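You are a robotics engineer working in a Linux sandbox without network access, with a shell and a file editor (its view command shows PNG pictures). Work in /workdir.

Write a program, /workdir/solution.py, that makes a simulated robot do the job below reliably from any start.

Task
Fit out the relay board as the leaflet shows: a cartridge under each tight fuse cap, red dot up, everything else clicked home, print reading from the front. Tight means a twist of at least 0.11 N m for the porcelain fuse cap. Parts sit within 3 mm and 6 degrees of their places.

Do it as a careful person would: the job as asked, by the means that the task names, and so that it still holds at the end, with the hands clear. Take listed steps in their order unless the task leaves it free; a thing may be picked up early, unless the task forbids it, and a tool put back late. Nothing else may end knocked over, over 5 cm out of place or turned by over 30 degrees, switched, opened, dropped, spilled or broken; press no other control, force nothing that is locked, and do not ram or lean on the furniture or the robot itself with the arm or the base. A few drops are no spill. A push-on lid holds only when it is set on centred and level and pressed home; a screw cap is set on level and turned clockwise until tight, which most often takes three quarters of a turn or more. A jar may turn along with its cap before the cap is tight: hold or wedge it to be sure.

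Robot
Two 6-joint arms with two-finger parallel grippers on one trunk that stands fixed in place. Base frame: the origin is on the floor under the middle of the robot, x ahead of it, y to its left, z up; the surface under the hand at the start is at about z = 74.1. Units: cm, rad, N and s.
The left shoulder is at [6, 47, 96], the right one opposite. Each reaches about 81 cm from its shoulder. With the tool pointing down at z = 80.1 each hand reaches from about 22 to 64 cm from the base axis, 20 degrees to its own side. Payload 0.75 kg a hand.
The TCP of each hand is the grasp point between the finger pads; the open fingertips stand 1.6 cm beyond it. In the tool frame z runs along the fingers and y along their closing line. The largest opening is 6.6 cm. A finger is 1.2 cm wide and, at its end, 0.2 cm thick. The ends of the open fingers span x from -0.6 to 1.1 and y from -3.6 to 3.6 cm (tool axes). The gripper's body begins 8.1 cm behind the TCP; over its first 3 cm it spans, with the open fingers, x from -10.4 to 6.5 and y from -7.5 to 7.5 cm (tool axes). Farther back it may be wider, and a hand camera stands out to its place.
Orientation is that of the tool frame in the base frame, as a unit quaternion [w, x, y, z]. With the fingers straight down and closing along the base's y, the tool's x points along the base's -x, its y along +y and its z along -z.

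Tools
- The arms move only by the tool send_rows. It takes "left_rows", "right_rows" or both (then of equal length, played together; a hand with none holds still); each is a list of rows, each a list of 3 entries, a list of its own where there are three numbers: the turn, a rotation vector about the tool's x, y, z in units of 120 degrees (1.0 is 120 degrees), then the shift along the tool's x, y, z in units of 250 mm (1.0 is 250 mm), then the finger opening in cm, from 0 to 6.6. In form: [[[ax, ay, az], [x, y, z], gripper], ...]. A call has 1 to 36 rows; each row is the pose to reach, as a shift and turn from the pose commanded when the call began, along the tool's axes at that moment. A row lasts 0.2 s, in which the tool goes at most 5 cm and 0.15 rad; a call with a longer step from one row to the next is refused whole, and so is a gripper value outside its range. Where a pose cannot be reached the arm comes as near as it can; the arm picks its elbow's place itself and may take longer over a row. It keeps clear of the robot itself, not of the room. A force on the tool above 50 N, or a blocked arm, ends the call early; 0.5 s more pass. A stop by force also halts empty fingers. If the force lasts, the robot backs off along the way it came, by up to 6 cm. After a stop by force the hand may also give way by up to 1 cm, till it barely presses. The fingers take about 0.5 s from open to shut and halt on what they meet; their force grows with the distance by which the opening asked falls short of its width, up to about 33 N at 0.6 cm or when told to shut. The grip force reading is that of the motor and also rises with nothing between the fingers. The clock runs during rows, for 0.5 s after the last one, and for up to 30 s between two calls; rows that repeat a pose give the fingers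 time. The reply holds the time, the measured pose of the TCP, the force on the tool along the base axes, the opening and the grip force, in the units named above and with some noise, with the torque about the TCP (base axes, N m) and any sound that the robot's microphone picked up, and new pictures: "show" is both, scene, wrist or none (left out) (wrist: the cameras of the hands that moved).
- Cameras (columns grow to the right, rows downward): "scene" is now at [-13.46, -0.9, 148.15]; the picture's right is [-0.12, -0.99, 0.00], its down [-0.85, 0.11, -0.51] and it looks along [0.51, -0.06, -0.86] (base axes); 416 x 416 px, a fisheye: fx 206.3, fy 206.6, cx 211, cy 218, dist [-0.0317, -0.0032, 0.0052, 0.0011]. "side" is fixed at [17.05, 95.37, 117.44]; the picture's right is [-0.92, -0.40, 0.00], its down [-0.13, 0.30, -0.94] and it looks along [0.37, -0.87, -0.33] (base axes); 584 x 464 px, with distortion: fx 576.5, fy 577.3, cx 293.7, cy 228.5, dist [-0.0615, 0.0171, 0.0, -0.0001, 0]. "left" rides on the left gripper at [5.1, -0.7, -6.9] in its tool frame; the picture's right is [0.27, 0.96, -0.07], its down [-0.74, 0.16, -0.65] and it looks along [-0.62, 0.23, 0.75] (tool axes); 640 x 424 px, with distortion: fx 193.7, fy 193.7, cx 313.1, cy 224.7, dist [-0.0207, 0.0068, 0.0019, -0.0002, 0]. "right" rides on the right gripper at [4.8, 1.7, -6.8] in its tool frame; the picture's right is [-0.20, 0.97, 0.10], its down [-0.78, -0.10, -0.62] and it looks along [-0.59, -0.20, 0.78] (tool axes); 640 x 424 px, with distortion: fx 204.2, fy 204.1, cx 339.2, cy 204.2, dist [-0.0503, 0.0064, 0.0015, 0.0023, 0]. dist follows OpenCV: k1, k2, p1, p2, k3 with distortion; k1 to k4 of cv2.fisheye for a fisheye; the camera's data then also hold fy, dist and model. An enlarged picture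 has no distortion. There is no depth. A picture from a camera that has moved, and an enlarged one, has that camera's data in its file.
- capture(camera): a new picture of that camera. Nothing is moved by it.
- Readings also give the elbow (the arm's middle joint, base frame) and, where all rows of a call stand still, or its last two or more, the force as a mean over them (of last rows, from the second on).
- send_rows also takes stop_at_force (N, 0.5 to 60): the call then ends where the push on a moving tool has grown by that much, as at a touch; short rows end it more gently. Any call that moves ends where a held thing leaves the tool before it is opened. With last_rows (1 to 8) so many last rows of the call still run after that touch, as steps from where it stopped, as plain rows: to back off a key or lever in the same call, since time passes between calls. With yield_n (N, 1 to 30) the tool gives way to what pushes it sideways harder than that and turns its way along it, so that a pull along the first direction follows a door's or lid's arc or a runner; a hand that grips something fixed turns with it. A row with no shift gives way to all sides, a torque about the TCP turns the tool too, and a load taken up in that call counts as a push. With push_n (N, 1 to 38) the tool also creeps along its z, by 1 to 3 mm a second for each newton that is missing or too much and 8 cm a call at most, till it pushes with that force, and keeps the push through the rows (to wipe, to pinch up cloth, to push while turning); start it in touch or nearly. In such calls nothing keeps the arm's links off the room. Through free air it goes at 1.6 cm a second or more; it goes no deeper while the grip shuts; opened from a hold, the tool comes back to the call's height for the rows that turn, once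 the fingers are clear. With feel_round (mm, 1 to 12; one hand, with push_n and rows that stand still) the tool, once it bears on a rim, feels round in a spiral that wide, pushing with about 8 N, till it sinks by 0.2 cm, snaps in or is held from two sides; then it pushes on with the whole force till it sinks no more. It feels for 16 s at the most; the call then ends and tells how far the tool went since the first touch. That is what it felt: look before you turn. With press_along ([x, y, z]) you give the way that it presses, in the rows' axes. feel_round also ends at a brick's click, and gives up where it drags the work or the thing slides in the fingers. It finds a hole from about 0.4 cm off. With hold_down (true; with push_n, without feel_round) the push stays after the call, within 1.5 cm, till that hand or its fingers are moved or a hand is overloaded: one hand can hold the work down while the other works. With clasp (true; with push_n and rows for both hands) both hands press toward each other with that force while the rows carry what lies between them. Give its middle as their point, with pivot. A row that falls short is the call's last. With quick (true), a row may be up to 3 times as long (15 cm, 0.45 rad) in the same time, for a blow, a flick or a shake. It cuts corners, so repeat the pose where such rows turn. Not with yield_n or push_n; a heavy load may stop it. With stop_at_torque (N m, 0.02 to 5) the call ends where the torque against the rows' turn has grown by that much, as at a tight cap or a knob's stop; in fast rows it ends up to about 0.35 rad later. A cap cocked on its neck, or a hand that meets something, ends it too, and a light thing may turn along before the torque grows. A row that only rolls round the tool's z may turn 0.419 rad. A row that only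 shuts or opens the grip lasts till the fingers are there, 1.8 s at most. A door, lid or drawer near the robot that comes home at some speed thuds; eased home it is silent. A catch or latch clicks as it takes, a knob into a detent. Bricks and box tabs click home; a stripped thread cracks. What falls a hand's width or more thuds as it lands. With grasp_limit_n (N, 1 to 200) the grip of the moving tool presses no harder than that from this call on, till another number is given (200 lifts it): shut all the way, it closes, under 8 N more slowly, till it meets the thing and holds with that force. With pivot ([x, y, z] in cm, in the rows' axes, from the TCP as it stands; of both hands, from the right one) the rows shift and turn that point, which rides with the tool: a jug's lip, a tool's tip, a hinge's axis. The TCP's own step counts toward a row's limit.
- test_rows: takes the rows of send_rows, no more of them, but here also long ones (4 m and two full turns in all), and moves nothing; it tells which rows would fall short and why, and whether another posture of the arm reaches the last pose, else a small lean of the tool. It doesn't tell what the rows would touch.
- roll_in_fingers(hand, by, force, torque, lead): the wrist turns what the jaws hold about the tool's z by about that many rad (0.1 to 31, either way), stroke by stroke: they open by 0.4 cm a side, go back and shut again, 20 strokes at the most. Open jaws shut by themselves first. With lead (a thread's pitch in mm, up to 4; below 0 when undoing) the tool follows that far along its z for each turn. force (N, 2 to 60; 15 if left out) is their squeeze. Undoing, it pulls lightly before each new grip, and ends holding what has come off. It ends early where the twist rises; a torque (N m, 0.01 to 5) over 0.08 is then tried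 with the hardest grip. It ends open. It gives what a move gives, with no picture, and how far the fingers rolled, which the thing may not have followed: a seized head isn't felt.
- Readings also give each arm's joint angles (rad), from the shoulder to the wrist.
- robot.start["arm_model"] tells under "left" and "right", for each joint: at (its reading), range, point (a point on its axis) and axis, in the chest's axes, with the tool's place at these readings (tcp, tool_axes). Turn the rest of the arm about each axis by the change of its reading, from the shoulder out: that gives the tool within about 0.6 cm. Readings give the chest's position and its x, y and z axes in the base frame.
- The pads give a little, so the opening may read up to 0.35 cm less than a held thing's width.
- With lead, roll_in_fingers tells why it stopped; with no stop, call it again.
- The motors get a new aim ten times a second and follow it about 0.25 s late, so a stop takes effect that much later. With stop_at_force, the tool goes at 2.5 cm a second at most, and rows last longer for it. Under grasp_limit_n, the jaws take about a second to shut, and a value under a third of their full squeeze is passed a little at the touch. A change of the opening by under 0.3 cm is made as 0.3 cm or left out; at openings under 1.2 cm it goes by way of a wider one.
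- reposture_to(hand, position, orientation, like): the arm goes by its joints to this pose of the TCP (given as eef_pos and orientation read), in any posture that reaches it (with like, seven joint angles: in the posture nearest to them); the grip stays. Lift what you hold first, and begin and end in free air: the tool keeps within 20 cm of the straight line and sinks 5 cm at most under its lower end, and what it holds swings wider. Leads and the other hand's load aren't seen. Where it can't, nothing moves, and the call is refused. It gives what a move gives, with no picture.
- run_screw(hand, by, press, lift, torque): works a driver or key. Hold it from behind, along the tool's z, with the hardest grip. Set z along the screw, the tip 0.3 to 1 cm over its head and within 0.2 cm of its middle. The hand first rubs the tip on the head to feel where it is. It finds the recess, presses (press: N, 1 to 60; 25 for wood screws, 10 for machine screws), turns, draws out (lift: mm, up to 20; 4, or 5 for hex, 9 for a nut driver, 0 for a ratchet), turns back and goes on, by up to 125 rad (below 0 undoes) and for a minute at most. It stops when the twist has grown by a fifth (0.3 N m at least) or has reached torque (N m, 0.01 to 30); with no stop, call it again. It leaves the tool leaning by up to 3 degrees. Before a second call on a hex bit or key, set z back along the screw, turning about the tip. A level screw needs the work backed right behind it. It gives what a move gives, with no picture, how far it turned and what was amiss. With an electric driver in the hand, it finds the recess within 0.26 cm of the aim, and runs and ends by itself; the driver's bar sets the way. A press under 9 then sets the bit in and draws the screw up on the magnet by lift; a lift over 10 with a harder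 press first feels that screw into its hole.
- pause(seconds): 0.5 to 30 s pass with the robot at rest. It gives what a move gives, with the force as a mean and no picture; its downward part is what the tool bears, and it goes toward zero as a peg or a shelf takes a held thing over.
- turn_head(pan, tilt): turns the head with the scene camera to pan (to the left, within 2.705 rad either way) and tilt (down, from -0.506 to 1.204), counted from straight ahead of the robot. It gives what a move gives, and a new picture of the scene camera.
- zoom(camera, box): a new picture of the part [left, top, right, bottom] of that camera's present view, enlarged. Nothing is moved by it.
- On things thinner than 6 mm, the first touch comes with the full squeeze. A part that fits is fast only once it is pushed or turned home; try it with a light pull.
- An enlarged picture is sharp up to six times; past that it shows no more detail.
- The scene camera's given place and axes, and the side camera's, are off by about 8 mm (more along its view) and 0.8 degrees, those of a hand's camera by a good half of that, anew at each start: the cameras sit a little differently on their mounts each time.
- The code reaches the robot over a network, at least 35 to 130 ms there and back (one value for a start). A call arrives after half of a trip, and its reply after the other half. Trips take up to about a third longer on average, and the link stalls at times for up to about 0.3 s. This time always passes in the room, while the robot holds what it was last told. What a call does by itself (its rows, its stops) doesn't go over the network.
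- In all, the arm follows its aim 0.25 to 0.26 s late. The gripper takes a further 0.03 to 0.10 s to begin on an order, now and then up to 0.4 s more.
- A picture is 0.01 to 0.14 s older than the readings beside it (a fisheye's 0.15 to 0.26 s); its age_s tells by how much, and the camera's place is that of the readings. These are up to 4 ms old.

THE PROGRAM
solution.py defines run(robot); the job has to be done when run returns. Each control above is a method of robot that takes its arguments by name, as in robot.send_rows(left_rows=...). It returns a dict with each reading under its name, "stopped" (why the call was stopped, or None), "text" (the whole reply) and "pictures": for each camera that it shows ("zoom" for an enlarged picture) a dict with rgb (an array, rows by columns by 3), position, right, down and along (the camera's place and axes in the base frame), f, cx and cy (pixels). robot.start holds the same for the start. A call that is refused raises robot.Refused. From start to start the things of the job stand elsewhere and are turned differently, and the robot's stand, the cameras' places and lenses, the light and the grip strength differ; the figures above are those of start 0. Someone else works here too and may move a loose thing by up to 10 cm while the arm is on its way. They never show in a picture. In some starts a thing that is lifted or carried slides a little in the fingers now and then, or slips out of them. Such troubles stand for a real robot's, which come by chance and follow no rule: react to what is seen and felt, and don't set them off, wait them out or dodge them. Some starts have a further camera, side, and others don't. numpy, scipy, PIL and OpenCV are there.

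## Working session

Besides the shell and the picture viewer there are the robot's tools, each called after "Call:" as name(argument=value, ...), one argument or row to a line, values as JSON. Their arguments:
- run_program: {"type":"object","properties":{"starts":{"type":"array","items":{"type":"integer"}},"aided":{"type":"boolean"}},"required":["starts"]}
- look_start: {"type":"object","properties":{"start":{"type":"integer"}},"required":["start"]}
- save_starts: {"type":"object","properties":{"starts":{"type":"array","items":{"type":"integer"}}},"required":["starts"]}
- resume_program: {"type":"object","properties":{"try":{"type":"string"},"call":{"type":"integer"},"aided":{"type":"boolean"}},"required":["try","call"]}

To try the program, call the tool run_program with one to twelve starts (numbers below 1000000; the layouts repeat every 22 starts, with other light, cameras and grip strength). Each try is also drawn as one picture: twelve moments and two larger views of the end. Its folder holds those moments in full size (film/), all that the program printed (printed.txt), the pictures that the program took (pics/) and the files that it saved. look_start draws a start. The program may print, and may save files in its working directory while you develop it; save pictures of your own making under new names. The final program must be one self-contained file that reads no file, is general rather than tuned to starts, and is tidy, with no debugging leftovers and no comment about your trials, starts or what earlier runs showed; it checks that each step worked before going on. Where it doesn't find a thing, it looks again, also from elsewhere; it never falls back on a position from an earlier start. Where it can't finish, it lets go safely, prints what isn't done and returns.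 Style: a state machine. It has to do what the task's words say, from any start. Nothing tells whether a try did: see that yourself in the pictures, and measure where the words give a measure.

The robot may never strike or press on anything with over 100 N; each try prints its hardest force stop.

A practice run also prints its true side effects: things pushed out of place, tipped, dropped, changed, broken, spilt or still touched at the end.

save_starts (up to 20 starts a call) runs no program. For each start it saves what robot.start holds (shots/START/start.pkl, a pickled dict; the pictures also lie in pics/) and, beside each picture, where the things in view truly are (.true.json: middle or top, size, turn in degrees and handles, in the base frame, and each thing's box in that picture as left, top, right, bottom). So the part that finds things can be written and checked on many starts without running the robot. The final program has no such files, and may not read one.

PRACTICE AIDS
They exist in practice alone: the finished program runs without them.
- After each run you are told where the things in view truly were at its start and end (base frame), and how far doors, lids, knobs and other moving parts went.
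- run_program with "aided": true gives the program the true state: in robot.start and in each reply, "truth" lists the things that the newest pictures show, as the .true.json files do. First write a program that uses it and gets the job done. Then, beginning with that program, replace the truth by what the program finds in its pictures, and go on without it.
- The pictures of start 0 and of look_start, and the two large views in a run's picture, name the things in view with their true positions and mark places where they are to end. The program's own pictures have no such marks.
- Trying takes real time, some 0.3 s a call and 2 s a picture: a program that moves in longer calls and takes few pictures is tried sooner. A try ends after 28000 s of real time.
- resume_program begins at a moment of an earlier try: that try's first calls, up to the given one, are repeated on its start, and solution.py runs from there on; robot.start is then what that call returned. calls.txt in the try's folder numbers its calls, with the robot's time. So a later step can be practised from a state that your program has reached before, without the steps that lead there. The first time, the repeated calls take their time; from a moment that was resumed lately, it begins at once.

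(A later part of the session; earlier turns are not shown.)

```bash
cd /workdir && cp tmp/c_A.py src/c_models.py && python - <<'E'
import sys;sys.path.insert(0,'dev')
from ed import *
s=open('src/c_models.py').read();i=s.index('    for x, y in FUSE_SEATS:')
open('src/c_models.py','w').write(s[:i]+"    shape.solid((*np.multiply(PLATE_SIZE, -0.5), -4), (*np.multiply(PLATE_SIZE, 0.5), -0.1))\n"+s[i:])
# arm
ed('e',"[[-1.7, -1.3, 0.2, -2.1, 0.3, -2.9]","[[-1.7, -1.3, 0.2, -2.1, 0.12, -2.9]")
ed('e',"""        torques = self.jacobian(apply(tool, tip))[2] * -force / 100
""","""        levers = self.jacobian(apply(tool, tip))[2] / -100
""")
ed('e',"aim = joints + torques / STIFFNESS - (up + down + (up - down) * np.tanh(2 * torques)) / 2","aim = joints + force * levers / STIFFNESS - (up + down + (up - down) * np.tanh(2 * (force + 1) * levers)) / 2")
# bench
ed('f',"CERTAIN = 1.22\n","LIKELY, CERTAIN = 1.08, 1.22\n")
ed('f',"    if may_lean and score < 1.45:\n","    if may_lean and score < 1.45 and Obstacles(others, -np.inf).clearance(apply(place, shape.hull())) < 0.5:\n")
ed('f','''    """The table and some things' blocks."""

    def __init__(self, things, table):
''','''    """The table, some things' blocks, and the poses of the tool at which something has gone wrong."""

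    def __init__(self, things, table, mishaps=()):
''')
ed('f',"        self.halves, self.radii = solids[:, None, 3:6], solids[:, None, 6]\n","        self.halves, self.radii, self.mishaps = solids[:, None, 3:6], solids[:, None, 6], mishaps\n")
ed('f',"        self.map, self.bare_map, self.clutter = None, None, []\n","        self.map, self.bare_map, self.clutter, self.mishaps, self.lost_at = None, None, [], [], {}\n")
ed('f',"*self.scene(without)], self.table)","*self.scene(without)], self.table, self.mishaps)")
ed('f',"""            core = apply(place, shape.middle + (shape.points - shape.middle) * 0.5)
            return Obstacles(self.scene(), self.table).clearance(core) > -0.3 or any(
                norm((place - self.on_board(seat, kind.home))[:3, 3]) < 1.5 for seat in self.open_seats(kind))
""","""            core = apply(place, shape.middle + (shape.hull() - shape.middle) * 0.7)
            return Obstacles(self.scene(), self.table).clearance(core) > -0.2 or place[2, 2] > 0.8 and any(
                norm((place - self.on_board(seat, kind.home))[:3, 3]) < 1.5 for seat in self.open_seats(kind))
""")
ed('f',"""    def take_stock(self, views):""","""    def forget(self, part):
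        self.lost_at[part.kind] = part.middle
        self.parts.remove(part)

    def take_stock(self, views):""")
ed('f',"""            score, part.place = recognise(best_view(views, part.middle), part.kind, part.place, 1.5, self.scene(part))
            if score < CERTAIN:
                self.parts.remove(part)
""","""            score, place = recognise(best_view(views, part.middle), part.kind, part.place, 1.5, self.scene(part))
            if score < (LIKELY if part.is_near(place) else CERTAIN):
                self.forget(part)
            elif not part.is_near(place):
                part.place = place
""")
ed('f',"""        return apply(self.place, self.kind.shape.middle)
""","""        return apply(self.place, self.kind.shape.middle)

    @property
    def has_fallen(self):
        return lean_of(self.place) > 25 * DEG

    def is_near(self, place):
        change = to_vector(inv(self.place) @ place)
        return norm(change[:3]) < 0.8 and norm(change[3:]) < 7 * DEG
""")
ed('b',"""class Shape:""",'''def lattice(low, high, step):
    """Points all over the faces of a box."""
    ticks = [np.linspace(a, b, int((b - a) / step) + 2) for a, b in zip(low, high)]
    points = np.stack(np.meshgrid(*ticks), -1).reshape(-1, 3)
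    return points[(np.isclose(points, low) | np.isclose(points, high)).any(1)]


class Shape:''')
ed('b',"""    def level(self, place):""","""    def hull(self):
        return lattice(self.low, self.high, 1.2)

    def level(self, place):""")
s=open('src/g_plan.py').read();a=s.index('def lattice');b=s.index('# The hand comes at');open('src/g_plan.py','w').write(s[:a]+s[b:])
# plan
ed('g',"np.arange(1.6, -3.7, -0.75), -4.9, -5.9, -7.0]","np.arange(1.6, -3.7, -0.525), -4.3, -4.9, -5.9, -7.0]")
ed('g','''    purpose: str = "stage"
''','''    purpose: str = "stage"

    @property
    def start(self):
        return self.part.place @ self.spin @ self.grasp.pose


def cheapest(moves):
    """The best of some moves; None if none of them can be made."""
    return min((move for move in moves if move and np.isfinite(move.cost)), key=lambda move: move.cost, default=None)
''')
edfun('g','righting_grasps','''
def fallen_grasps(part, leans, arms, scale):
    """Grasps on a fallen part's sides; they lean by so many degrees from its present top towards the next."""
    heights = (part.kind.holds[0].height, part.kind.shape.middle[2] / scale)
    holds = [dataclasses.replace(hold, along=along, height=height)
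             for hold, along, height in itertools.product(part.kind.holds[:4], (0, -0.5, 0.5), heights)]
    tilts = np.outer((-1, 1), np.subtract(180 if part.place[2, 2] < -0.7 else 90, leans)).ravel()
    return [dataclasses.replace(grasp, cost=2 * norm(apply(grasp.pose, PAD)[:2]) + max(grasp.width - 4.5, 0))
            for grasp in grasps_of(holds, tilts, arms, scale)]


def end_grasps(shape, arms):
    """Grasps on the foot and the top of a part that lies on its side."""
    return [Grasp(arm, pose(shape.middle, (0, 0, roll * DEG)) @ turn(x=side * np.pi / 2) @ pose(-PAD - (0, 0, 0.3)),
                  shape.high[2], 3.0) for arm, roll, side in itertools.product(arms, range(0, 360, 15), (-1, 1))]
''')
edfun('g','strain','''
def strain(arm, tool, opening, obstacles):
    """How awkward a pose of the hand is, by reach and by room; infinite where it cannot be taken."""
    if abs(tool[2, 1]) > 0.45 or tool[2, 2] > 0 or opening > OPEN:
        return np.inf
    joints, stretch = arm.backward(tool), norm(arm.wrist(tool))
    if joints is None or stretch > STRETCH - 0.5 or arm.backward(arm.within_reach(tool @ shift(z=-HOVER))) is None:
        return np.inf
    margin = min(np.abs(joints - JOINT_RANGE).min(), joints[4] - LEAST_WRIST_BEND)
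    fingers = obstacles.clearance(apply(tool, finger_points(round(opening, 1))), 1.0)
    body = obstacles.clearance(apply(tool, body_points(arm)), 1.8) if fingers > 0.1 else 0
    if body < 0.3 or margin < 0.03:
        return np.inf
    excesses = [(stretch - 55.5) / 2, (0.2 - margin) / 0.12, (0.9 - fingers) / 0.4, (1.8 - body) / 0.7]
    excesses += [2 - norm((tool - mishap) / (0.3, 0.3, 0.3, 1.2)) for mishap in obstacles.mishaps]
    return (np.maximum(excesses, 0) ** 2).sum()
''')
ed('g',"FINGER_ROOM = 0.4\n","FINGER_ROOM, LEAST_WRIST_BEND = 0.4, 0.3\nDETOUR = 3.0  # the cost of setting a part down and taking it anew\n")
ed('g','''def stroke_range(''','''def ranked(grasps, ratings):
    """(cost, grasp, spin) of rated grasps, the best first."""
    return sorted(((grasp.cost + cost, grasp, spin) for grasp, (cost, spin) in zip(grasps, ratings)), key=first)


def best_picks(part, grasps, obstacles):
    return ranked(grasps, [rate(grasp, part.kind, part.place, obstacles) for grasp in grasps])[:20]


def move_to(spot, part, picks, obstacles):
    """The cheapest way to take a part to a spot with one of some ranked grasps."""
    rated = [(cost, grasp, spin, *rate(grasp, part.kind, spot, obstacles)) for cost, grasp, spin in picks]
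    cost, grasp, spin, more, end = min(rated, key=lambda option: option[0] + option[3])
    return Move(part, grasp, spin, spot @ end, cost + more)


def stroke_range(''')
ed('g',"    outline = lattice(kind.shape.low, kind.shape.high, 1.5)\n","    hull = kind.shape.hull()\n")
ed('g',"apply(shift(z=1.5) @ spot, outline)) > 1.2]\n",'''apply(shift(z=1.5) @ spot, hull)) > 1.2]


def detours(part, picks, sequels, obstacles):
    """Moves to free spots that leave a part's same side up; each costs as well what the best grasp for its sequel does."""
    rest = max(part.kind.rests(), key=lambda rest: rest[2, :3] @ part.place[2, :3] - 3 * abs(rest[2, 2] - part.place[2, 2]))
    for spot in free_spots(part.kind, [rest], obstacles):
        move = move_to(spot, part, picks, obstacles)
        yield dataclasses.replace(move, cost=DETOUR + move.cost / 2 + move_to(spot, part, sequels, obstacles).cost)
''')
ed('g',"    return min((move for move in moves if np.isfinite(move.cost)), key=lambda move: move.cost, default=None)\n\n\ndef plan_move","    return cheapest(moves)\n\n\ndef plan_move")
edfun('g','plan_move','''
def plan_righting(bench, arms, part):
    """Standing a fallen part up, or laying it from its top on a side; else taking it to where that can be done."""
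    kind, obstacles = part.kind, bench.obstacles(part)
    picks = best_picks(part, fallen_grasps(part, range(25, 66, 10), arms, bench.scale), obstacles)
    rests = kind.rests()[1:-1] if part.place[2, 2] < -0.7 else kind.rests()[:1]
    move = cheapest(move_to(spot, part, picks, obstacles) for spot in free_spots(kind, rests, obstacles))
    if move and move.cost < 2 * DETOUR:
        return move
    grasps = fallen_grasps(part, range(-45, 46, 15), arms, bench.scale) + end_grasps(kind.shape, arms)
    sequels = [(grasp.cost, grasp, None) for grasp in fallen_grasps(part, [35], arms, bench.scale)]
    return cheapest([move, *detours(part, best_picks(part, grasps, obstacles), sequels, obstacles)])


def plan_clearing(bench, arms, part):
    """Taking the nearest loose part that can be taken away from one that it may be hemming in."""
    neighbours = [(Obstacles([other.thing], -np.inf).clearance(apply(part.place, part.kind.shape.hull()), 6), other)
                  for other in bench.parts if other is not part and not other.seat]
    for distance, other in sorted(neighbours, key=first):
        if distance < 6 and other.has_fallen:
            yield plan_righting(bench, arms, other)
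        elif distance < 6:
            obstacles = bench.obstacles(other)
            picks = best_picks(other, grasps_of(other.kind.holds, range(-40, 61, 10), arms, bench.scale), obstacles)
            spots = [spot for spot in free_spots(other.kind, [np.eye(4)], obstacles) if norm(spot[:3, 3] - part.middle) > 14]
            yield cheapest(move_to(spot, other, picks, obstacles) for spot in spots)


def plan_move(bench, arms, part, seat):
    """The best next move of a part: to its seat, or to a spot from which it can be taken anew."""
    if part.has_fallen:
        return plan_righting(bench, arms, part)
    kind, obstacles, home = part.kind, bench.obstacles(part), bench.on_board(seat, part.kind.home)
    grasps = grasps_of(kind.holds, range(-70, 71, 5), arms, bench.scale)
    picks = [rate(grasp, kind, part.place, obstacles) for grasp in grasps]
    if kind.fastening == "thread":
        ends = [(cost, turn(z=start)) for cost, start, _ in (stroke_range(grasp, home, obstacles) for grasp in grasps)]
    else:
        ends = [rate(grasp, kind, home, obstacles) for grasp in grasps]
    is_in_seat = norm((part.place - home)[:2, 3]) < 0.5
    if kind.is_round and is_in_seat:
        picks = [(cost, turn(z=yaw_of(inv(part.place) @ home)) @ spin) for cost, spin in ends]
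    moves = [Move(part, grasp, pick[1], home @ end[1], grasp.cost + pick[0] / 2 + end[0], "fit")
             for grasp, pick, end in zip(grasps, picks, ends)]
    picks, ends = ranked(grasps, picks)[:16], ranked(grasps, ends)[:6]
    if kind.is_slender and picks[0][0] > 4.5 and (drag := plan_drag(arms, part, obstacles)):
        return drag
    if min(move.cost for move in moves) > DETOUR + ends[0][0] + picks[0][0] / 2 and not is_in_seat:
        moves += detours(part, picks, ends, obstacles)
    return cheapest(moves)
''')
# job
ed('h',"ATTEMPTS, SETBACKS = 12, 30","ATTEMPTS, SEARCHES, SETBACKS = 14, 2, 30")
ed('h',"        self.attempts = collections.Counter()\n","        self.attempts, self.searches = collections.Counter(), collections.Counter()\n")
ed('h',"""            shape = self.move.part.kind.shape
            load = apply(self.hold, lattice(shape.low, shape.high, 2))
""","""            load = apply(self.hold, self.move.part.kind.shape.hull())
""")
ed('h',"""        areas = [(points, 4) for points in bench.changes()]
        areas += [([np.r_[cell, bench.table]], CELL_RADIUS) for cell in sorted(CELLS, key=second)]
        for points, reach in areas:
""","""        areas = [(points, 4) for points in bench.changes()] + [([np.r_[cell, bench.table]], CELL_RADIUS) for cell in CELLS]
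        lost_at = bench.lost_at.get(self.wanted, bench.board[:3, 3])
        for points, reach in sorted(areas, key=lambda area: (area[1], norm(area[0][0] - lost_at))):
""")
edfun('h','choose','''
    def choose(self):
        """Plans the next move for the first open seat. A loose part on the board goes before those on the mat."""
        bench = self.bench
        for kind, seat in self.open_seats():
            is_empty = kind.fastening == "thread" and not any(part.seat == seat for part in bench.parts)
            if self.attempts[kind, seat] >= ATTEMPTS or is_empty:
                continue
            loose = [part for part in bench.parts if part.kind is kind and not part.seat]
            moves = [plan_move(bench, self.arms, part, seat) for part in loose]
            move = cheapest(move for move in moves if move and bench.off_board(move.part.middle) < 0) or cheapest(moves)
            self.wanted, self.seat = kind, seat
            if not move and self.searches[kind] < SEARCHES:
                self.searches[kind] += 1
                return self.search if bench.missing(kind) else self.survey
            clearings = (move for part in loose for move in plan_clearing(bench, self.arms, part) if move)
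            if move := move or next(clearings, None):
                self.attempts[kind, seat] += 1
                self.move, self.searches[kind] = move, 0
                return self.inspect
        return self.finish
''')
edfun('h','inspect','''
    def inspect(self):
        """Looks at the part from just before it: it may not be where it was."""
        part, arm, shape = self.move.part, self.move.grasp.arm, self.move.part.kind.shape

        def refine(place):
            doubt = spread((0.3, 0.3, 0.04), (0.3, 0.3, 3), shape.level(place))
            return fit_edges([view], shape, place, place, doubt, others, (6, 3))

        arm.opening = OPEN
        self.travel(arm, self.move.start @ shift(z=-HOVER))
        view, others = arm.look(part.middle, 1.4 * shape.radius + 1.5), self.surroundings(part)
        place, share = refine(part.place)
        if share < 0.5 or self.bench.off_board(part.middle) > 0:
            score, place = recognise(view, part.kind, part.place, 2, others, True)
            place, _ = refine(place)
            if score < (LIKELY if part.is_near(place) else CERTAIN):
                self.bench.forget(part)
                return self.survey
        if part.kind.make is cartridge_shape and (inv(place) @ view.camera)[2, 3] > shape.high[2] + 2:
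            if redness(view, place, shape) < 0.2:
                place = place @ pose(2 * shape.middle, (np.pi, 0, 0))
        is_as_planned, part.place = part.is_near(place), place
        return self.choose if not is_as_planned else self.drag if self.move.purpose == "drag" else self.take
''')
ed('h',"start, end = self.move.part.place @ touch.pose, self.move.goal @ touch.pose","start, end = self.move.start, self.move.goal @ touch.pose")
ed('h',"""        arm, grasp = self.arm, self.move.grasp
        tool = self.move.part.place @ self.move.spin @ grasp.pose
""","""        arm, grasp, tool = self.arm, self.move.grasp, self.move.start
""")
ed('h',"""        part, kind, obstacles = self.move.part, self.move.part.kind, self.bench.obstacles(self.move.part)
""","""        self.bench.mishaps.append(self.move.goal @ self.move.grasp.pose)
        part, kind, obstacles = self.move.part, self.move.part.kind, self.bench.obstacles(self.move.part)
""")
ed('h',"        self.is_fast |= arm.has_snapped or self.tries != 1 and abs(self.height()) < 0.12\n","        self.is_fast = arm.has_snapped if clicks else self.is_fast\n")
ed('h',"""            self.bench.parts.remove(self.move.part)
""","""            self.bench.forget(self.move.part)
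""")
ed('h',"""            return self.report
        if self.hold is not None and self.is_in""","""            return self.report
        if self.move and not self.is_holding():
            self.bench.mishaps.append(self.move.start)
        if self.hold is not None and self.is_in""")
E
sed -i 's/if not ms: break/ms=[m for m in ms if m]\n            if not ms: out.append("NONE");break/' tmp/s4.py
cat > tmp/r2.py <<'E'
import sys;sys.path.insert(0,'dev')
from lib import *
S,j=job_at('025_start23',701);b=j.bench;p=[p for p in b.parts if S.lean_of(p.place)>1][0]
def chain(p):
    out=[];t=time.time()
    for i in range(5):
        m=S.plan_move(b,j.arms,p,p.kind.seats[-1])
        if not m: out.append('NONE');break
        out.append('%s%s %.1f w%.1f (%.0f %.0f up%.0f)'%(m.purpose,m.grasp.arm.name[0].upper(),m.cost,m.grasp.width,*m.goal[:2,3],m.goal[2,2]));p.place=m.goal
        if not p.has_fallen: break
    print(p.kind.name,'%.0fs'%(time.time()-t),*out,flush=True)
chain(p);b.parts.remove(p);rng=np.random.default_rng(int(sys.argv[1]))
for k in b.kinds:
    for r in (k.rests()[1],k.rests()[-1]):
        while 1:
            P=S.pose((rng.uniform(28,68),rng.uniform(22,48),b.table),(0,0,rng.uniform(0,7)))@r
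            if 0<b.obstacles().clearance(S.apply(S.shift(z=.3)@P,k.shape.hull())):break
        p=S.Part(k,P);b.parts.append(p);print(p.middle[:2].round(),round(P[2,2]),end=' ');chain(p);b.parts.remove(p)
E
python tmp/s4.py 025_start24 025_start25 025_start28 > tmp/a.txt 2>&1 & python tmp/r2.py 0; wait; cat tmp/a.txt
```

```text
timer 3s stageL 4.1 w5.2 (30 -4 up0) stageL 0.8 w5.2 (27 -12 up1)
[29. 43.] 0 fuse cartridge 1s stageL 1.4 w2.2 (27 -12 up1)
[52. 41.] -1 fuse cartridge 11s stageL 1.4 w2.2 (28 -4 up0) stageR 5.2 w2.2 (32 -15 up0) stageR 1.4 w2.2 (27 -18 up1)
[65. 43.] 0 fuse cap 8s stageL 3.2 w3.6 (30 -5 up0) stageR 0.1 w3.6 (27 -18 up1)
[35. 44.] -1 fuse cap 10s stageL 1.7 w3.6 (28 -4 up0) stageR 3.1 w3.6 (32 -16 up0) stageR 0.1 w3.6 (27 -18 up1)
[40. 33.] 0 contact block 1s stageL 0.6 w4.8 (27 -6 up1)
[33. 39.] -1 contact block 4s stageL 3.6 w4.8 (28 -4 up0) stageR 3.4 w4.8 (26 -16 up0) stageR 0.4 w4.8 (27 -18 up1)
[53. 32.] 0 timer 1s stageL 0.7 w5.2 (27 -6 up1)
[67. 40.] -1 timer 8s stageL 6.2 w4.2 (27 -6 up-1) stageL 0.0 w4.2 (29 -2 up0) stageR 3.0 w4.2 (25 -14 up0) stageR 0.0 w4.2 (27 -18 up1)
[56. 32.] 0 blue relay 1s stageL 2.8 w2.8 (27 -6 up1)
[57. 36.] -1 blue relay 4s stageL 1.9 w2.8 (28 -4 up0) stageR 5.3 w2.8 (32 -16 up0) stageR 1.4 w2.8 (27 -18 up1)
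[47. 45.] 0 orange relay 1s stageL 1.4 w2.8 (27 -6 up1)
[42. 37.] -1 orange relay 3s stageL 2.0 w2.2 (28 -4 up0) stageR 4.6 w2.2 (32 -16 up0) stageR 1.1 w2.2 (27 -18 up1)
[38. 45.] 0 duct cover 1s NONE
[36. 46.] -1 duct cover 1s NONE
[32. 38.] 0 green terminal block 1s stageL 0.1 w1.9 (27 -6 up1)
[46. 47.] -1 green terminal block 4s stageL 1.2 w1.9 (28 -5 up0) stageR 3.0 w1.9 (32 -16 up0) stageR 0.0 w1.9 (27 -18 up1)
[45. 38.] 0 orange terminal block 1s stageL 1.6 w1.9 (27 -12 up1)
[48. 36.] -1 orange terminal block 7s stageL 4.1 w3.2 (32 12 up-1) stageR 4.3 w3.2 (28 -19 up0) stageR 5.6 w3.2 (32 -16 up0) stageR 1.6 w3.2 (27 -18 up1)
025_start24 5s missing []   11s car:f3.0 car:f2.5 car:f2.2 cap:f5.4 cap:f4.1 cap:f3.4 blo:s5.2 f2.0 tim:f5.3 tim:f0.4 rel:f0.7 rel:f1.3 rel:f0.7 rel:f0.8 cov:s8.5 f1.5 cov:d21.3 (-1.5,t44) f5.7 blo:f1.4 blo:f1.6
025_start25 5s missing []   12s car:f3.0 car:f2.6 car:f2.1 cap:f5.6 cap:f4.3 cap:f5.5 blo:s5.6 f2.4 tim:s8.7 f5.7 tim:f1.7 rel:f0.6 rel:f1.4 rel:f0.6 rel:f1.5 cov:d11.8 (-2.5,t26) s8.1 f1.4 cov:d22.7 (-1.5,t46) f7.0 blo:f1.5 blo:f2.6
025_start28 5s missing []   11s car:f2.1 car:f1.6 car:f1.2 cap:f5.8 cap:f4.0 cap:f3.6 blo:s5.9 f2.7 tim:s6.2 f3.2 tim:f1.1 rel:f0.2 rel:f0.8 rel:f0.2 rel:f0.3 cov:d11.0 (-2.9,t18) s6.3 f0.9 cov:d13.4 (-2.3,t36) f4.0 blo:f0.9 blo:f1.8
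```

```bash
cd /workdir && cat > dev/drop.py <<'E'
# ---- dev layer: lets parts fall, to practise the recovery
LIMIT=7500;DROP={'rows':0,'done':set(),'rng':None}
_get=Spy.__getattr__
def _ga(s,k):
    f=_get(s,k)
    def g(**kw):
        n,DROP['rows']=DROP['rows'],0;key=[x for x in kw if x.endswith('_rows')][0];rows=kw[key][:n+2]
        for r in rows[-3:]: r[2]=min(JOB[0].arm.width+0.9,6.6)
        o=dict(f(**{key:rows}));o['stopped']='DROPPED at row %d'%n;return o
    return g if k=='send_rows' and DROP['rows'] else f
Spy.__getattr__=_ga
@wrapm(Job,'carry')
def _(s,go):
    DROP['rng']=rng=DROP['rng'] or np.random.default_rng(int(s.bench.board[1,3]*1e4)%9973);k=s.move.part.kind
    if k not in DROP['done']:
        DROP['done'].add(k)
        if rng.random()<(0.35 if 'relay' in k.name or 'terminal' in k.name else 0.7): DROP['rows']=int(rng.integers(4,11))
    return go()
E
python - <<'E'
import sys;sys.path.insert(0,'dev')
from ed import *
ed('dev/dbg.py',"    if lean: log(","    if lean and (reach>1 or r[0]>1.12): log(")
E
python dev/build.py dev/dbg.py dev/drop.py
```

```text
(no output)
```

Call:
run_program(
  starts=[24,25,28,19,31,32,33,34],
)

```text
start 24: the program ran to its end; ended at 3026 s after 1317 calls; force stops 0; side effects: none; picture: runs/026_start24/film.png
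truly, at the start (base frame, cm): fuse cartridge middle [54.3, 31.1, 75.7], turned -74.0 degrees; fuse cartridge middle [44.4, 28.5, 75.7], turned -66.0 degrees; fuse cartridge middle [59.0, 42.9, 75.7], turned -86.0 degrees; porcelain fuse cap middle [62.5, 30.0, 75.3], turned -88.0 degrees; porcelain fuse cap middle [67.6, 38.2, 75.3], turned -62.0 degrees; porcelain fuse cap middle [63.5, 48.0, 75.3], turned 27.0 degrees; blue plug-in relay middle [36.3, 27.2, 75.3], turned -152.0 degrees; orange plug-in relay middle [48.2, 30.5, 75.3], turned 107.0 degrees; orange plug-in relay middle [29.6, 25.9, 75.3], turned -93.0 degrees; blue plug-in relay middle [34.1, 31.1, 75.3], turned 80.0 degrees; plug-in timer middle [34.4, -9.7, 76.5], turned -103.0 degrees; plug-in timer middle [36.6, -26.8, 76.5], turned -129.0 degrees; auxiliary contact block middle [41.5, -13.8, 75.0], turned -86.0 degrees; green terminal block middle [39.3, 40.3, 74.8], turned -78.0 degrees; orange terminal block middle [44.7, 41.4, 74.8], turned -88.0 degrees; duct cover middle [57.0, -21.5, 73.9], turned -80.0 degrees
truly, at the end (base frame, cm): fuse cartridge middle [58.0, 21.8, 77.6], turned 73.0 degrees; fuse cartridge middle [58.3, 16.3, 77.6], turned -108.0 degrees; fuse cartridge middle [58.6, 10.6, 77.6], turned -164.0 degrees; porcelain fuse cap middle [58.6, 10.6, 78.6], turned -147.0 degrees; porcelain fuse cap middle [58.1, 21.8, 78.6], turned 117.0 degrees; porcelain fuse cap middle [58.3, 16.2, 78.6], turned -19.0 degrees; blue plug-in relay middle [50.0, 21.5, 77.4], turned -87.0 degrees; orange plug-in relay middle [50.6, 11.4, 77.3], turned -87.0 degrees; orange plug-in relay middle [50.4, 16.4, 77.3], turned -87.0 degrees; blue plug-in relay middle [50.9, 6.3, 77.3], turned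 -87.0 degrees; plug-in timer middle [51.3, -2.4, 78.6], turned -87.0 degrees; plug-in timer middle [59.1, -2.0, 78.6], turned -87.0 degrees; auxiliary contact block middle [58.9, 4.5, 82.0], turned -87.0 degrees; green terminal block middle [40.9, 16.3, 76.3], turned -87.0 degrees; orange terminal block middle [42.1, 2.3, 76.6], turned -87.0 degrees; duct cover middle [44.7, 16.0, 76.8], turned -87.0 degrees
Not done: orange terminal block 1 of 1.

start 25: the program ran to its end; ended at 5673 s after 2200 calls; force stops 1, the hardest at 58 N; side effects: none; picture: runs/026_start25/film.png
truly, at the start (base frame, cm): fuse cartridge middle [49.3, 33.9, 75.9], turned -99.0 degrees; fuse cartridge middle [55.5, 28.7, 75.9], turned -87.0 degrees; fuse cartridge middle [58.9, 46.5, 75.9], turned -43.0 degrees; porcelain fuse cap middle [62.7, 31.0, 75.5], turned -82.0 degrees; porcelain fuse cap middle [71.3, 37.7, 75.5], turned -52.0 degrees; porcelain fuse cap middle [49.8, 49.2, 75.5], turned -1.0 degrees; blue plug-in relay middle [40.0, 24.3, 75.5], turned -76.0 degrees; orange plug-in relay middle [28.8, 34.5, 75.5], turned -86.0 degrees; orange plug-in relay middle [48.0, 27.9, 75.5], turned -78.0 degrees; blue plug-in relay middle [58.4, 40.2, 75.5], turned -66.0 degrees; plug-in timer middle [32.7, -15.7, 76.7], turned -61.0 degrees; plug-in timer middle [35.1, -22.0, 76.7], turned -100.0 degrees; auxiliary contact block middle [54.9, -16.5, 75.3], turned -78.0 degrees; green terminal block middle [29.6, 39.8, 75.0], turned -81.0 degrees; orange terminal block middle [39.4, 41.4, 75.0], turned -129.0 degrees; duct cover middle [63.4, -21.8, 74.1], turned -78.0 degrees
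truly, at the end (base frame, cm): fuse cartridge middle [59.0, 21.6, 77.8], turned -18.0 degrees; fuse cartridge middle [60.2, 10.2, 77.8], turned -142.0 degrees; fuse cartridge middle [59.6, 15.9, 77.8], turned -83.0 degrees; porcelain fuse cap middle [60.2, 10.2, 78.8], turned 82.0 degrees; porcelain fuse cap middle [59.7, 15.9, 78.8], turned -158.0 degrees; porcelain fuse cap middle [59.6, 47.8, 75.5], turned -117.0 degrees; blue plug-in relay middle [46.8, 9.3, 78.7], turned -85.0 degrees; orange plug-in relay middle [52.0, 10.6, 77.6], turned -85.0 degrees; orange plug-in relay middle [51.5, 15.7, 77.6], turned -84.0 degrees; blue plug-in relay middle [51.0, 20.8, 77.6], turned -85.0 degrees; plug-in timer middle [53.4, -3.4, 78.8], turned -85.0 degrees; plug-in timer middle [61.3, -2.6, 78.9], turned -84.0 degrees; auxiliary contact block middle [60.8, 4.0, 82.3], turned -84.0 degrees; green terminal block middle [29.6, 39.8, 75.0], turned -81.0 degrees; orange terminal block middle [39.4, 41.4, 75.0], turned -129.0 degrees; duct cover middle [43.5, 14.3, 76.3], turned -85.0 degrees
Not done: fuse cap 1 of 3.
Not done: blue relay 2 of 2.
Not done: duct cover 1 of 2.
Not done: duct cover 2 of 2.
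Not done: green terminal block 1 of 1.
Not done: orange terminal block 1 of 1.

start 28: the program ran to its end; ended at 2140 s after 1231 calls; force stops 0; side effects: none; picture: runs/026_start28/film.png
truly, at the start (base frame, cm): fuse cartridge middle [45.0, 27.2, 76.6], turned -82.0 degrees; fuse cartridge middle [55.7, 27.1, 76.6], turned -78.0 degrees; fuse cartridge middle [51.5, 46.5, 76.6], turned -54.0 degrees; porcelain fuse cap middle [68.5, 25.9, 76.1], turned -89.0 degrees; porcelain fuse cap middle [59.8, 34.5, 76.1], turned -69.0 degrees; porcelain fuse cap middle [70.8, 35.1, 76.1], turned -15.0 degrees; blue plug-in relay middle [30.1, 21.8, 76.1], turned -117.0 degrees; orange plug-in relay middle [39.2, 31.0, 76.1], turned -78.0 degrees; orange plug-in relay middle [51.0, 27.6, 76.1], turned -79.0 degrees; blue plug-in relay middle [51.5, 36.8, 76.1], turned -71.0 degrees; plug-in timer middle [32.2, -6.9, 77.5], turned -61.0 degrees; plug-in timer middle [36.0, -26.7, 77.5], turned -76.0 degrees; auxiliary contact block middle [46.2, -20.3, 75.9], turned -123.0 degrees; green terminal block middle [34.6, 32.9, 75.5], turned -94.0 degrees; orange terminal block middle [41.6, 39.5, 75.5], turned -120.0 degrees; duct cover middle [57.8, -17.5, 74.6], turned -71.0 degrees
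truly, at the end (base frame, cm): fuse cartridge middle [60.0, 22.2, 78.7], turned -109.0 degrees; fuse cartridge middle [60.4, 15.9, 78.7], turned -104.0 degrees; fuse cartridge middle [60.8, 9.6, 78.8], turned -142.0 degrees; porcelain fuse cap middle [60.0, 22.2, 79.8], turned 144.0 degrees; porcelain fuse cap middle [60.8, 9.6, 79.8], turned 104.0 degrees; porcelain fuse cap middle [60.4, 15.9, 79.8], turned -111.0 degrees; blue plug-in relay middle [51.1, 21.7, 78.4], turned -86.0 degrees; orange plug-in relay middle [51.4, 16.0, 78.5], turned -86.0 degrees; orange plug-in relay middle [51.8, 10.3, 78.4], turned -86.0 degrees; blue plug-in relay middle [52.2, 4.7, 78.4], turned -86.0 degrees; plug-in timer middle [52.8, -5.2, 79.8], turned -87.0 degrees; plug-in timer middle [61.7, -4.6, 79.8], turned -86.0 degrees; auxiliary contact block middle [61.3, 2.8, 83.7], turned -86.0 degrees; green terminal block middle [40.8, 15.7, 77.3], turned -86.0 degrees; orange terminal block middle [41.8, -0.1, 77.3], turned -86.0 degrees; duct cover middle [45.0, 15.5, 77.9], turned -86.0 degrees
The relay board is fitted out.

start 19: the program ran to its end; ended at 3723 s after 1479 calls; force stops 1, the hardest at 51 N; side effects: rb timer1 was dropped, not set down; picture: runs/026_start19/film.png
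truly, at the start (base frame, cm): fuse cartridge middle [57.4, 34.5, 76.1], turned -106.0 degrees; fuse cartridge middle [50.4, 40.7, 76.1], turned -81.0 degrees; fuse cartridge middle [45.8, 40.0, 76.1], turned -73.0 degrees; porcelain fuse cap middle [62.0, 32.9, 75.7], turned -70.0 degrees; porcelain fuse cap middle [61.5, 39.6, 75.7], turned -32.0 degrees; porcelain fuse cap middle [58.5, 50.1, 75.7], turned 7.0 degrees; blue plug-in relay middle [32.4, 31.1, 75.7], turned -47.0 degrees; orange plug-in relay middle [40.4, 37.9, 75.7], turned -82.0 degrees; orange plug-in relay middle [48.1, 33.0, 75.7], turned -85.0 degrees; blue plug-in relay middle [35.1, 35.3, 75.7], turned -97.0 degrees; plug-in timer middle [37.4, -13.9, 77.0], turned -93.0 degrees; plug-in timer middle [40.2, -26.2, 77.0], turned -104.0 degrees; auxiliary contact block middle [50.6, -11.8, 75.4], turned -59.0 degrees; green terminal block middle [37.3, 46.7, 75.1], turned -65.0 degrees; orange terminal block middle [53.2, 44.0, 75.1], turned -81.0 degrees; duct cover middle [58.7, -15.9, 74.2], turned -70.0 degrees
truly, at the end (base frame, cm): fuse cartridge middle [58.9, 26.1, 78.2], turned -130.0 degrees; fuse cartridge middle [59.7, 19.9, 78.2], turned -103.0 degrees; fuse cartridge middle [60.4, 13.7, 78.2], turned -141.0 degrees; porcelain fuse cap middle [58.9, 26.1, 79.3], turned 61.0 degrees; porcelain fuse cap middle [60.4, 13.7, 79.3], turned -36.0 degrees; porcelain fuse cap middle [59.7, 19.9, 79.3], turned 46.0 degrees; blue plug-in relay middle [50.2, 25.1, 78.0], turned -83.0 degrees; orange plug-in relay middle [50.8, 19.5, 78.0], turned -83.0 degrees; orange plug-in relay middle [51.4, 13.9, 78.0], turned -83.0 degrees; blue plug-in relay middle [52.1, 8.3, 78.0], turned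 -84.0 degrees; plug-in timer middle [62.1, -0.3, 79.3], turned -83.0 degrees; plug-in timer middle [42.5, -19.3, 77.0], turned -99.0 degrees; auxiliary contact block middle [61.2, 7.0, 83.1], turned -83.0 degrees; green terminal block middle [40.3, 18.6, 76.8], turned -83.0 degrees; orange terminal block middle [42.2, 3.1, 76.8], turned -83.0 degrees; duct cover middle [44.5, 18.6, 77.4], turned -83.0 degrees
Not done: timer 2 of 2.
Not done: timer 1 of 2.

start 31: the program ran to its end; ended at 1842 s after 1065 calls; force stops 0; side effects: none; picture: runs/026_start31/film.png
truly, at the start (base frame, cm): fuse cartridge middle [44.7, 32.1, 77.0], turned -86.0 degrees; fuse cartridge middle [54.3, 32.5, 77.0], turned -71.0 degrees; fuse cartridge middle [50.9, 46.1, 77.0], turned -107.0 degrees; porcelain fuse cap middle [60.8, 33.5, 76.5], turned -116.0 degrees; porcelain fuse cap middle [67.8, 38.2, 76.5], turned -10.0 degrees; porcelain fuse cap middle [61.8, 48.1, 76.5], turned -15.0 degrees; blue plug-in relay middle [37.9, 28.4, 76.5], turned -127.0 degrees; orange plug-in relay middle [37.2, 37.3, 76.5], turned -111.0 degrees; orange plug-in relay middle [49.0, 29.9, 76.5], turned -110.0 degrees; blue plug-in relay middle [42.1, 37.5, 76.5], turned -107.0 degrees; plug-in timer middle [31.1, -0.6, 77.8], turned -78.0 degrees; plug-in timer middle [46.7, -22.7, 77.8], turned -99.0 degrees; auxiliary contact block middle [50.4, -9.9, 76.2], turned -100.0 degrees; green terminal block middle [45.5, 43.6, 75.9], turned -109.0 degrees; orange terminal block middle [29.9, 30.5, 75.9], turned -103.0 degrees; duct cover middle [61.7, -17.2, 75.0], turned -60.0 degrees
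truly, at the end (base frame, cm): fuse cartridge middle [58.8, 24.7, 79.0], turned -111.0 degrees; fuse cartridge middle [59.5, 18.5, 79.0], turned -96.0 degrees; fuse cartridge middle [60.1, 12.3, 79.1], turned 171.0 degrees; porcelain fuse cap middle [60.1, 12.3, 80.1], turned 166.0 degrees; porcelain fuse cap middle [58.8, 24.7, 80.1], turned -83.0 degrees; porcelain fuse cap middle [59.5, 18.5, 80.1], turned 169.0 degrees; blue plug-in relay middle [50.0, 23.8, 78.8], turned -84.0 degrees; orange plug-in relay middle [51.2, 12.6, 78.8], turned -84.0 degrees; orange plug-in relay middle [50.6, 18.2, 78.8], turned -84.0 degrees; blue plug-in relay middle [51.8, 7.1, 78.8], turned -84.0 degrees; plug-in timer middle [52.9, -2.6, 80.1], turned -84.0 degrees; plug-in timer middle [61.6, -1.6, 80.1], turned -83.0 degrees; auxiliary contact block middle [60.9, 5.6, 83.9], turned -84.0 degrees; green terminal block middle [40.2, 17.4, 77.6], turned -84.0 degrees; orange terminal block middle [41.8, 2.0, 77.6], turned -84.0 degrees; duct cover middle [44.4, 17.4, 78.2], turned -84.0 degrees
The relay board is fitted out.

start 32: the program ran to its end; ended at 3054 s after 1332 calls; force stops 0; side effects: none; picture: runs/026_start32/film.png
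truly, at the start (base frame, cm): fuse cartridge middle [45.2, 25.3, 77.1], turned -132.0 degrees; fuse cartridge middle [50.6, 22.0, 77.1], turned -75.0 degrees; fuse cartridge middle [54.4, 27.1, 77.1], turned -60.0 degrees; porcelain fuse cap middle [66.4, 22.1, 76.7], turned -95.0 degrees; porcelain fuse cap middle [64.6, 31.4, 76.7], turned -34.0 degrees; porcelain fuse cap middle [67.1, 39.8, 76.7], turned -19.0 degrees; blue plug-in relay middle [44.8, 19.8, 76.7], turned -111.0 degrees; orange plug-in relay middle [34.0, 11.9, 76.7], turned -28.0 degrees; orange plug-in relay middle [36.4, 26.3, 76.7], turned -61.0 degrees; blue plug-in relay middle [55.7, 22.9, 76.7], turned -66.0 degrees; plug-in timer middle [33.0, -11.4, 77.9], turned -67.0 degrees; plug-in timer middle [32.4, -22.4, 77.9], turned -137.0 degrees; auxiliary contact block middle [42.4, -18.6, 76.5], turned -57.0 degrees; green terminal block middle [49.4, 36.8, 76.2], turned -52.0 degrees; orange terminal block middle [30.1, 34.6, 76.2], turned -106.0 degrees; duct cover middle [58.3, -27.8, 75.4], turned -86.0 degrees
truly, at the end (base frame, cm): fuse cartridge middle [58.4, 15.1, 79.0], turned 129.0 degrees; fuse cartridge middle [58.3, 3.9, 79.0], turned -131.0 degrees; fuse cartridge middle [58.3, 9.5, 79.0], turned -120.0 degrees; porcelain fuse cap middle [58.3, 9.5, 79.9], turned 59.0 degrees; porcelain fuse cap middle [58.4, 15.1, 79.9], turned 149.0 degrees; porcelain fuse cap middle [58.3, 4.0, 79.9], turned 119.0 degrees; blue plug-in relay middle [50.4, 0.2, 78.7], turned -91.0 degrees; orange plug-in relay middle [50.4, 5.2, 78.7], turned -91.0 degrees; orange plug-in relay middle [50.5, 10.2, 78.7], turned -91.0 degrees; blue plug-in relay middle [50.5, 15.2, 78.7], turned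 -91.0 degrees; plug-in timer middle [58.1, -8.5, 80.0], turned -91.0 degrees; plug-in timer middle [50.3, -8.4, 79.9], turned -91.0 degrees; auxiliary contact block middle [49.3, -13.4, 76.9], turned -169.0 degrees; green terminal block middle [49.4, 36.8, 76.2], turned -52.0 degrees; orange terminal block middle [30.1, 34.6, 76.2], turned -106.0 degrees; duct cover middle [26.0, -11.9, 75.4], turned -121.0 degrees
Not done: contact block 1 of 1.
Not done: duct cover 1 of 2.
Not done: duct cover 2 of 2.
Not done: green terminal block 1 of 1.
Not done: orange terminal block 1 of 1.

start 33: the program ran to its end; ended at 3008 s after 1669 calls; force stops 0; side effects: none; picture: runs/026_start33/film.png
truly, at the start (base frame, cm): fuse cartridge middle [53.4, 32.4, 77.3], turned -63.0 degrees; fuse cartridge middle [58.5, 37.8, 77.3], turned -68.0 degrees; fuse cartridge middle [49.0, 44.1, 77.3], turned -110.0 degrees; porcelain fuse cap middle [65.0, 26.9, 76.8], turned -117.0 degrees; porcelain fuse cap middle [64.7, 38.6, 76.8], turned -44.0 degrees; porcelain fuse cap middle [70.6, 44.9, 76.8], turned -54.0 degrees; blue plug-in relay middle [36.2, 25.9, 76.8], turned 39.0 degrees; orange plug-in relay middle [41.3, 31.8, 76.8], turned 133.0 degrees; orange plug-in relay middle [60.7, 30.0, 76.8], turned 12.0 degrees; blue plug-in relay middle [51.1, 38.3, 76.8], turned -93.0 degrees; plug-in timer middle [31.0, -3.6, 78.1], turned -63.0 degrees; plug-in timer middle [38.1, -11.1, 78.1], turned -90.0 degrees; auxiliary contact block middle [46.7, 30.8, 76.6], turned -111.0 degrees; green terminal block middle [49.0, -8.6, 76.3], turned -26.0 degrees; orange terminal block middle [45.2, 40.6, 76.3], turned 66.0 degrees; duct cover middle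 [45.8, -21.6, 75.4], turned -70.0 degrees
truly, at the end (base frame, cm): fuse cartridge middle [60.3, 10.2, 79.3], turned -130.0 degrees; fuse cartridge middle [61.4, 22.2, 79.3], turned -94.0 degrees; fuse cartridge middle [60.8, 16.3, 79.3], turned 154.0 degrees; porcelain fuse cap middle [61.4, 22.2, 80.3], turned -142.0 degrees; porcelain fuse cap middle [60.3, 10.2, 80.3], turned -81.0 degrees; porcelain fuse cap middle [60.8, 16.2, 80.3], turned -155.0 degrees; blue plug-in relay middle [52.9, 23.0, 79.0], turned -95.0 degrees; orange plug-in relay middle [52.4, 17.6, 79.0], turned -95.0 degrees; orange plug-in relay middle [52.0, 12.2, 79.1], turned -95.0 degrees; blue plug-in relay middle [51.5, 6.7, 79.1], turned -94.0 degrees; plug-in timer middle [50.6, -2.6, 80.3], turned -95.0 degrees; plug-in timer middle [59.1, -3.3, 80.4], turned -95.0 degrees; auxiliary contact block middle [48.4, 9.3, 79.6], turned 75.0 degrees; green terminal block middle [49.0, -8.6, 76.3], turned -26.0 degrees; orange terminal block middle [45.2, 40.6, 76.3], turned 66.0 degrees; duct cover middle [38.2, 17.4, 75.4], turned -92.0 degrees
Not done: contact block 1 of 1.
Not done: duct cover 1 of 2.
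Not done: duct cover 2 of 2.
Not done: green terminal block 1 of 1.
Not done: orange terminal block 1 of 1.

start 34: the program ran to its end; ended at 1997 s after 1086 calls; force stops 0; side effects: none; picture: runs/026_start34/film.png
truly, at the start (base frame, cm): fuse cartridge middle [45.9, 28.8, 77.1], turned -119.0 degrees; fuse cartridge middle [41.7, 38.1, 77.1], turned -36.0 degrees; fuse cartridge middle [49.4, 46.5, 77.1], turned -137.0 degrees; porcelain fuse cap middle [58.5, 29.7, 76.6], turned -69.0 degrees; porcelain fuse cap middle [67.5, 39.2, 76.6], turned -58.0 degrees; porcelain fuse cap middle [59.2, 36.5, 76.6], turned -12.0 degrees; blue plug-in relay middle [30.3, 24.3, 76.6], turned -71.0 degrees; orange plug-in relay middle [40.7, 27.2, 76.6], turned -101.0 degrees; orange plug-in relay middle [49.4, 32.3, 76.6], turned 84.0 degrees; blue plug-in relay middle [33.8, 42.6, 76.6], turned 31.0 degrees; plug-in timer middle [33.7, -6.0, 77.9], turned -104.0 degrees; plug-in timer middle [43.2, -23.6, 77.9], turned -73.0 degrees; auxiliary contact block middle [42.2, -16.2, 76.4], turned -84.0 degrees; green terminal block middle [37.7, 31.2, 76.1], turned 13.0 degrees; orange terminal block middle [39.0, 48.3, 76.1], turned -83.0 degrees; duct cover middle [57.4, -17.8, 75.2], turned -53.0 degrees
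truly, at the end (base frame, cm): fuse cartridge middle [57.9, 22.3, 79.1], turned -145.0 degrees; fuse cartridge middle [58.9, 10.5, 79.1], turned -120.0 degrees; fuse cartridge middle [58.4, 16.4, 79.1], turned 152.0 degrees; porcelain fuse cap middle [58.4, 16.4, 80.1], turned 53.0 degrees; porcelain fuse cap middle [58.0, 22.3, 80.1], turned -19.0 degrees; porcelain fuse cap middle [58.9, 10.5, 80.1], turned 87.0 degrees; blue plug-in relay middle [50.8, 5.7, 78.8], turned -85.0 degrees; orange plug-in relay middle [50.0, 16.4, 78.8], turned -85.0 degrees; orange plug-in relay middle [50.4, 11.0, 78.8], turned -85.0 degrees; blue plug-in relay middle [49.6, 21.7, 78.8], turned -85.0 degrees; plug-in timer middle [59.9, -2.9, 80.1], turned -86.0 degrees; plug-in timer middle [51.6, -3.6, 80.1], turned -85.0 degrees; auxiliary contact block middle [59.4, 4.0, 83.7], turned -86.0 degrees; green terminal block middle [40.0, 15.9, 77.7], turned -85.0 degrees; orange terminal block middle [41.2, 1.1, 77.7], turned -86.0 degrees; duct cover middle [44.0, 15.7, 78.3], turned 95.0 degrees
The relay board is fitted out.
```

```bash
cd /workdir && cp -r src tmp/src_026 && cat > dev/tl.py <<'E'
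"""tl.py RUNPREFIX : compact timeline of everything that was not a plain fit"""
import sys,glob,re,itertools
AB={'fuse cartridge':'car','fuse cap':'cap','contact block':'aux','timer':'tim','blue relay':'bR','orange relay':'oR','duct cover':'cov','green terminal block':'gT','orange terminal block':'oT'}
for d in sorted(glob.glob(f'/workdir/runs/{sys.argv[1]}*'),key=lambda d:int(d.split('start')[-1])):
    G=[];g=[];al=0
    for l in open(d+'/log.txt').read().split('\n'):
        w=l.split()
        if l.startswith('#'):
            n=w[0]
            if w[3]=='inspect':
                x=l.split('cost')[0].split();al=0
                if not g: g.append(n)
                g.append(AB[' '.join(x[4:-2])]+'.'+x[-2][0]+x[-1][0].upper())
            elif w[3] in('search','put_aside','let_go'): g.append(w[3]+n)
            elif w[3]=='align':
                al+=1
                if al==2: g.append('retry')
        elif 'SETBACK' in l: g.append('!'+('DROP'+w[-1] if 'DROP' in l else 'SLIP' if 'left the tool' in l else 'force' if 'force' in l else 'blocked' if 'its place' in l else 'empty' if 'fingers' in l else 'reach' if 'reach' in l else l[8:50])+n)
        elif l.startswith('  seen') and (float(w[1])<1.22 or float(w[-1])>7): g.append('(%s/%s)'%(w[1],w[-1]))
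        elif 'Error' in l or 'TIME' in l: g.append(l)
        elif 'VERDICT' in l:
            if ' ok ' in l: G.append(g+['OK']);g=[]
            else: g.append('BAD'+n)
    print(d.split('/')[-1],'ok',len(G))
    for g in G+[g]:
        if re.search(r'!|BAD|search|aside|retry|Error|TIME',' '.join(g)) or len(g)>7 or g and g[-1]!='OK': print('   ',' '.join(g[:int((sys.argv+[22])[2])]),'...%d %s'%(len(g),g[-1]) if len(g)>22 else '')
E
python dev/tl.py 026
```

```text
026_start19 ok 15
    #52 car.fL !DROP6#60 car.fL OK 
    #428 aux.sR !DROP9#438 search#453 aux.sR (1.38/90) aux.sR aux.fL OK 
    #537 tim.fR !DROP8#548 tim.fR !the arm fell short#580 !force#584 tim.fR !reach#602 search#618 tim.sR (0.48/90) search#635 tim.sR (0.45/90) search#650 tim.sR (0.86/90) search#667 tim.sR (0.94/90) search#684 tim.sR ...84 OK
    #1146 oR.fL !DROP7#1156 oR.fL OK 
    search#1206 oR.sL (1.22/90) oR.sR (1.16/90) oR.sR oR.sR oR.fL OK 
026_start24 ok 16
    #52 car.fL !DROP9#61 car.fL OK 
    search#126 car.sL (1.47/90) car.fL OK 
    #179 cap.fL !DROP8#186 cap.fL OK 
    search#392 cap.sL (1.38/180) cap.sL (1.29/90) cap.sL (1.52/90) cap.fL OK 
    #517 aux.sR !DROP8#524 search#539 aux.sR (1.07/90) search#563 aux.sR (1.31/90) aux.sL (1.40/90) aux.fL OK 
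    #757 oR.fL !DROP8#764 oR.fL OK 
    search#804 oR.sL (1.17/90) !empty#809 search#828 oR.sL (1.19/90) !empty#833 search#854 oR.sL (1.44/90) oR.sR (1.25/90) oR.sR oR.fL OK 
    #966 cov.sR !DROP6#977 cov.sR cov.fL OK 
    #1123 oT.fL !SLIP#1131 search#1146 search#1231 
026_start25 ok 11
    #52 car.fL !DROP7#71 car.fL OK 
    search#143 car.sL (1.57/90) car.fL OK 
    #216 cap.fL !DROP6#225 cap.fL OK 
    search#408 cap.sL (0.75/90) search#451 search#510 aux.sR aux.fL OK 
    #619 tim.sR !DROP5#626 tim.sR tim.fR OK 
    #760 bR.fL !SLIP#768 search#783 cap.sL (0.75/90) search#867 search#930 cap.sL (0.84/101) search#950 cap.sL (0.75/90) search#1038 cap.sL (0.71/101) search#1057 cap.sL (0.87/90) search#1145 cap.sL (0.75/90) ...49 OK
    #1559 cov.dR cov.sR !DROP7#1590 cov.sR cov.fL !blocked#1643 put_aside#1676 cov.fL !blocked#1702 put_aside#1739 !blocked#1746 cov.fL !blocked#1802 put_aside#1843 cov.fL !blocked#1877 put_aside#1900 !blocked#1907 !force#1928 cov.fL retry ...65 !force#2195
026_start28 ok 17
    #52 car.fL !DROP6#58 car.fL OK 
    #377 cap.fL retry put_aside#417 cap.fL retry put_aside#471 cap.fL retry put_aside#531 cap.fL retry OK 
    #636 aux.sR !DROP5#649 aux.sR (1.21/0) aux.fL OK 
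    #718 tim.sR !DROP6#728 tim.sR tim.fR OK 
    search#796 tim.sR (1.73/90) tim.sR (1.71/90) tim.fR tim.fR OK 
    #1125 gT.fL !DROP9#1135 search#1150 gT.sL (1.74/90) gT.fL OK 
026_start31 ok 17
    #52 car.fL !DROP5#60 car.fL OK 
    #178 cap.fL !DROP8#185 cap.fL retry OK 
    search#394 cap.sL (1.67/90) cap.sL (1.70/90) cap.fL OK 
    #530 aux.fL !DROP5#538 aux.sR aux.fL OK 
    #605 tim.fR !DROP9#616 tim.fR OK 
    #956 gT.fL !DROP8#962 gT.fL OK 
    #1002 oT.fL !DROP7#1010 oT.fL OK 
026_start32 ok 12
    #52 car.fL !DROP8#66 car.fL OK 
    search#130 car.sL (1.58/90) car.sL (1.61/90) car.sL (1.62/90) car.fL OK 
    #197 cap.fL !DROP10#208 cap.fL OK 
    #517 aux.fR !DROP7#529 search#543 aux.sR (1.25/180) aux.sR (1.22/180) search#560 aux.sR (1.20/180) search#575 aux.sR (1.23/180) aux.sR (1.18/180) search#592 aux.sR (1.25/180) aux.sR (1.16/180) !SLIP#603 ...45 OK
    #949 oR.fL !DROP9#958 oR.fL OK 
    search#1000 oR.sL (1.57/90) oR.sL (1.62/90) oR.sR oR.fL OK 
    #1090 cov.sR !DROP8#1099 cov.sR (1.09/0) cov.sR cov.fL (1.13/0) cov.dR cov.sR cov.fL retry put_aside#1260 !reach#1262 put_aside#1263 !reach#1265 put_aside#1266 !reach#1268 put_aside#1269 !reach#1271 put_aside#1272 !reach#1274 ...59 let_go#1328
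026_start33 ok 12
    #52 car.fL !DROP6#68 car.fL OK 
    #503 aux.fL !DROP10#512 search#526 search#589 tim.fR !DROP5#663 tim.fR OK 
    #753 bR.fL !blocked#786 bR.fL retry OK 
    #913 oR.fL retry OK 
    #977 cov.sR cov.fL retry put_aside#1056 cov.fL retry put_aside#1116 cov.fL retry put_aside#1183 cov.fL retry !reach#1227 put_aside#1231 !reach#1231 put_aside#1232 !reach#1232 put_aside#1232 !reach#1232 put_aside#1232 !reach#1232 ...80 !reach#1667
026_start34 ok 17
    #143 cap.fL !DROP10#149 cap.fL OK 
    search#372 cap.sL (1.80/90) cap.sL (1.87/90) cap.fL OK 
    #628 bR.fL !DROP5#635 bR.fL OK 
    search#682 bR.sL (1.34/90) bR.sR bR.fL OK 
    #883 cov.dR cov.fR retry OK 
    #953 gT.fL !DROP6#969 search#984 gT.sL (1.68/90) gT.fL OK 
```

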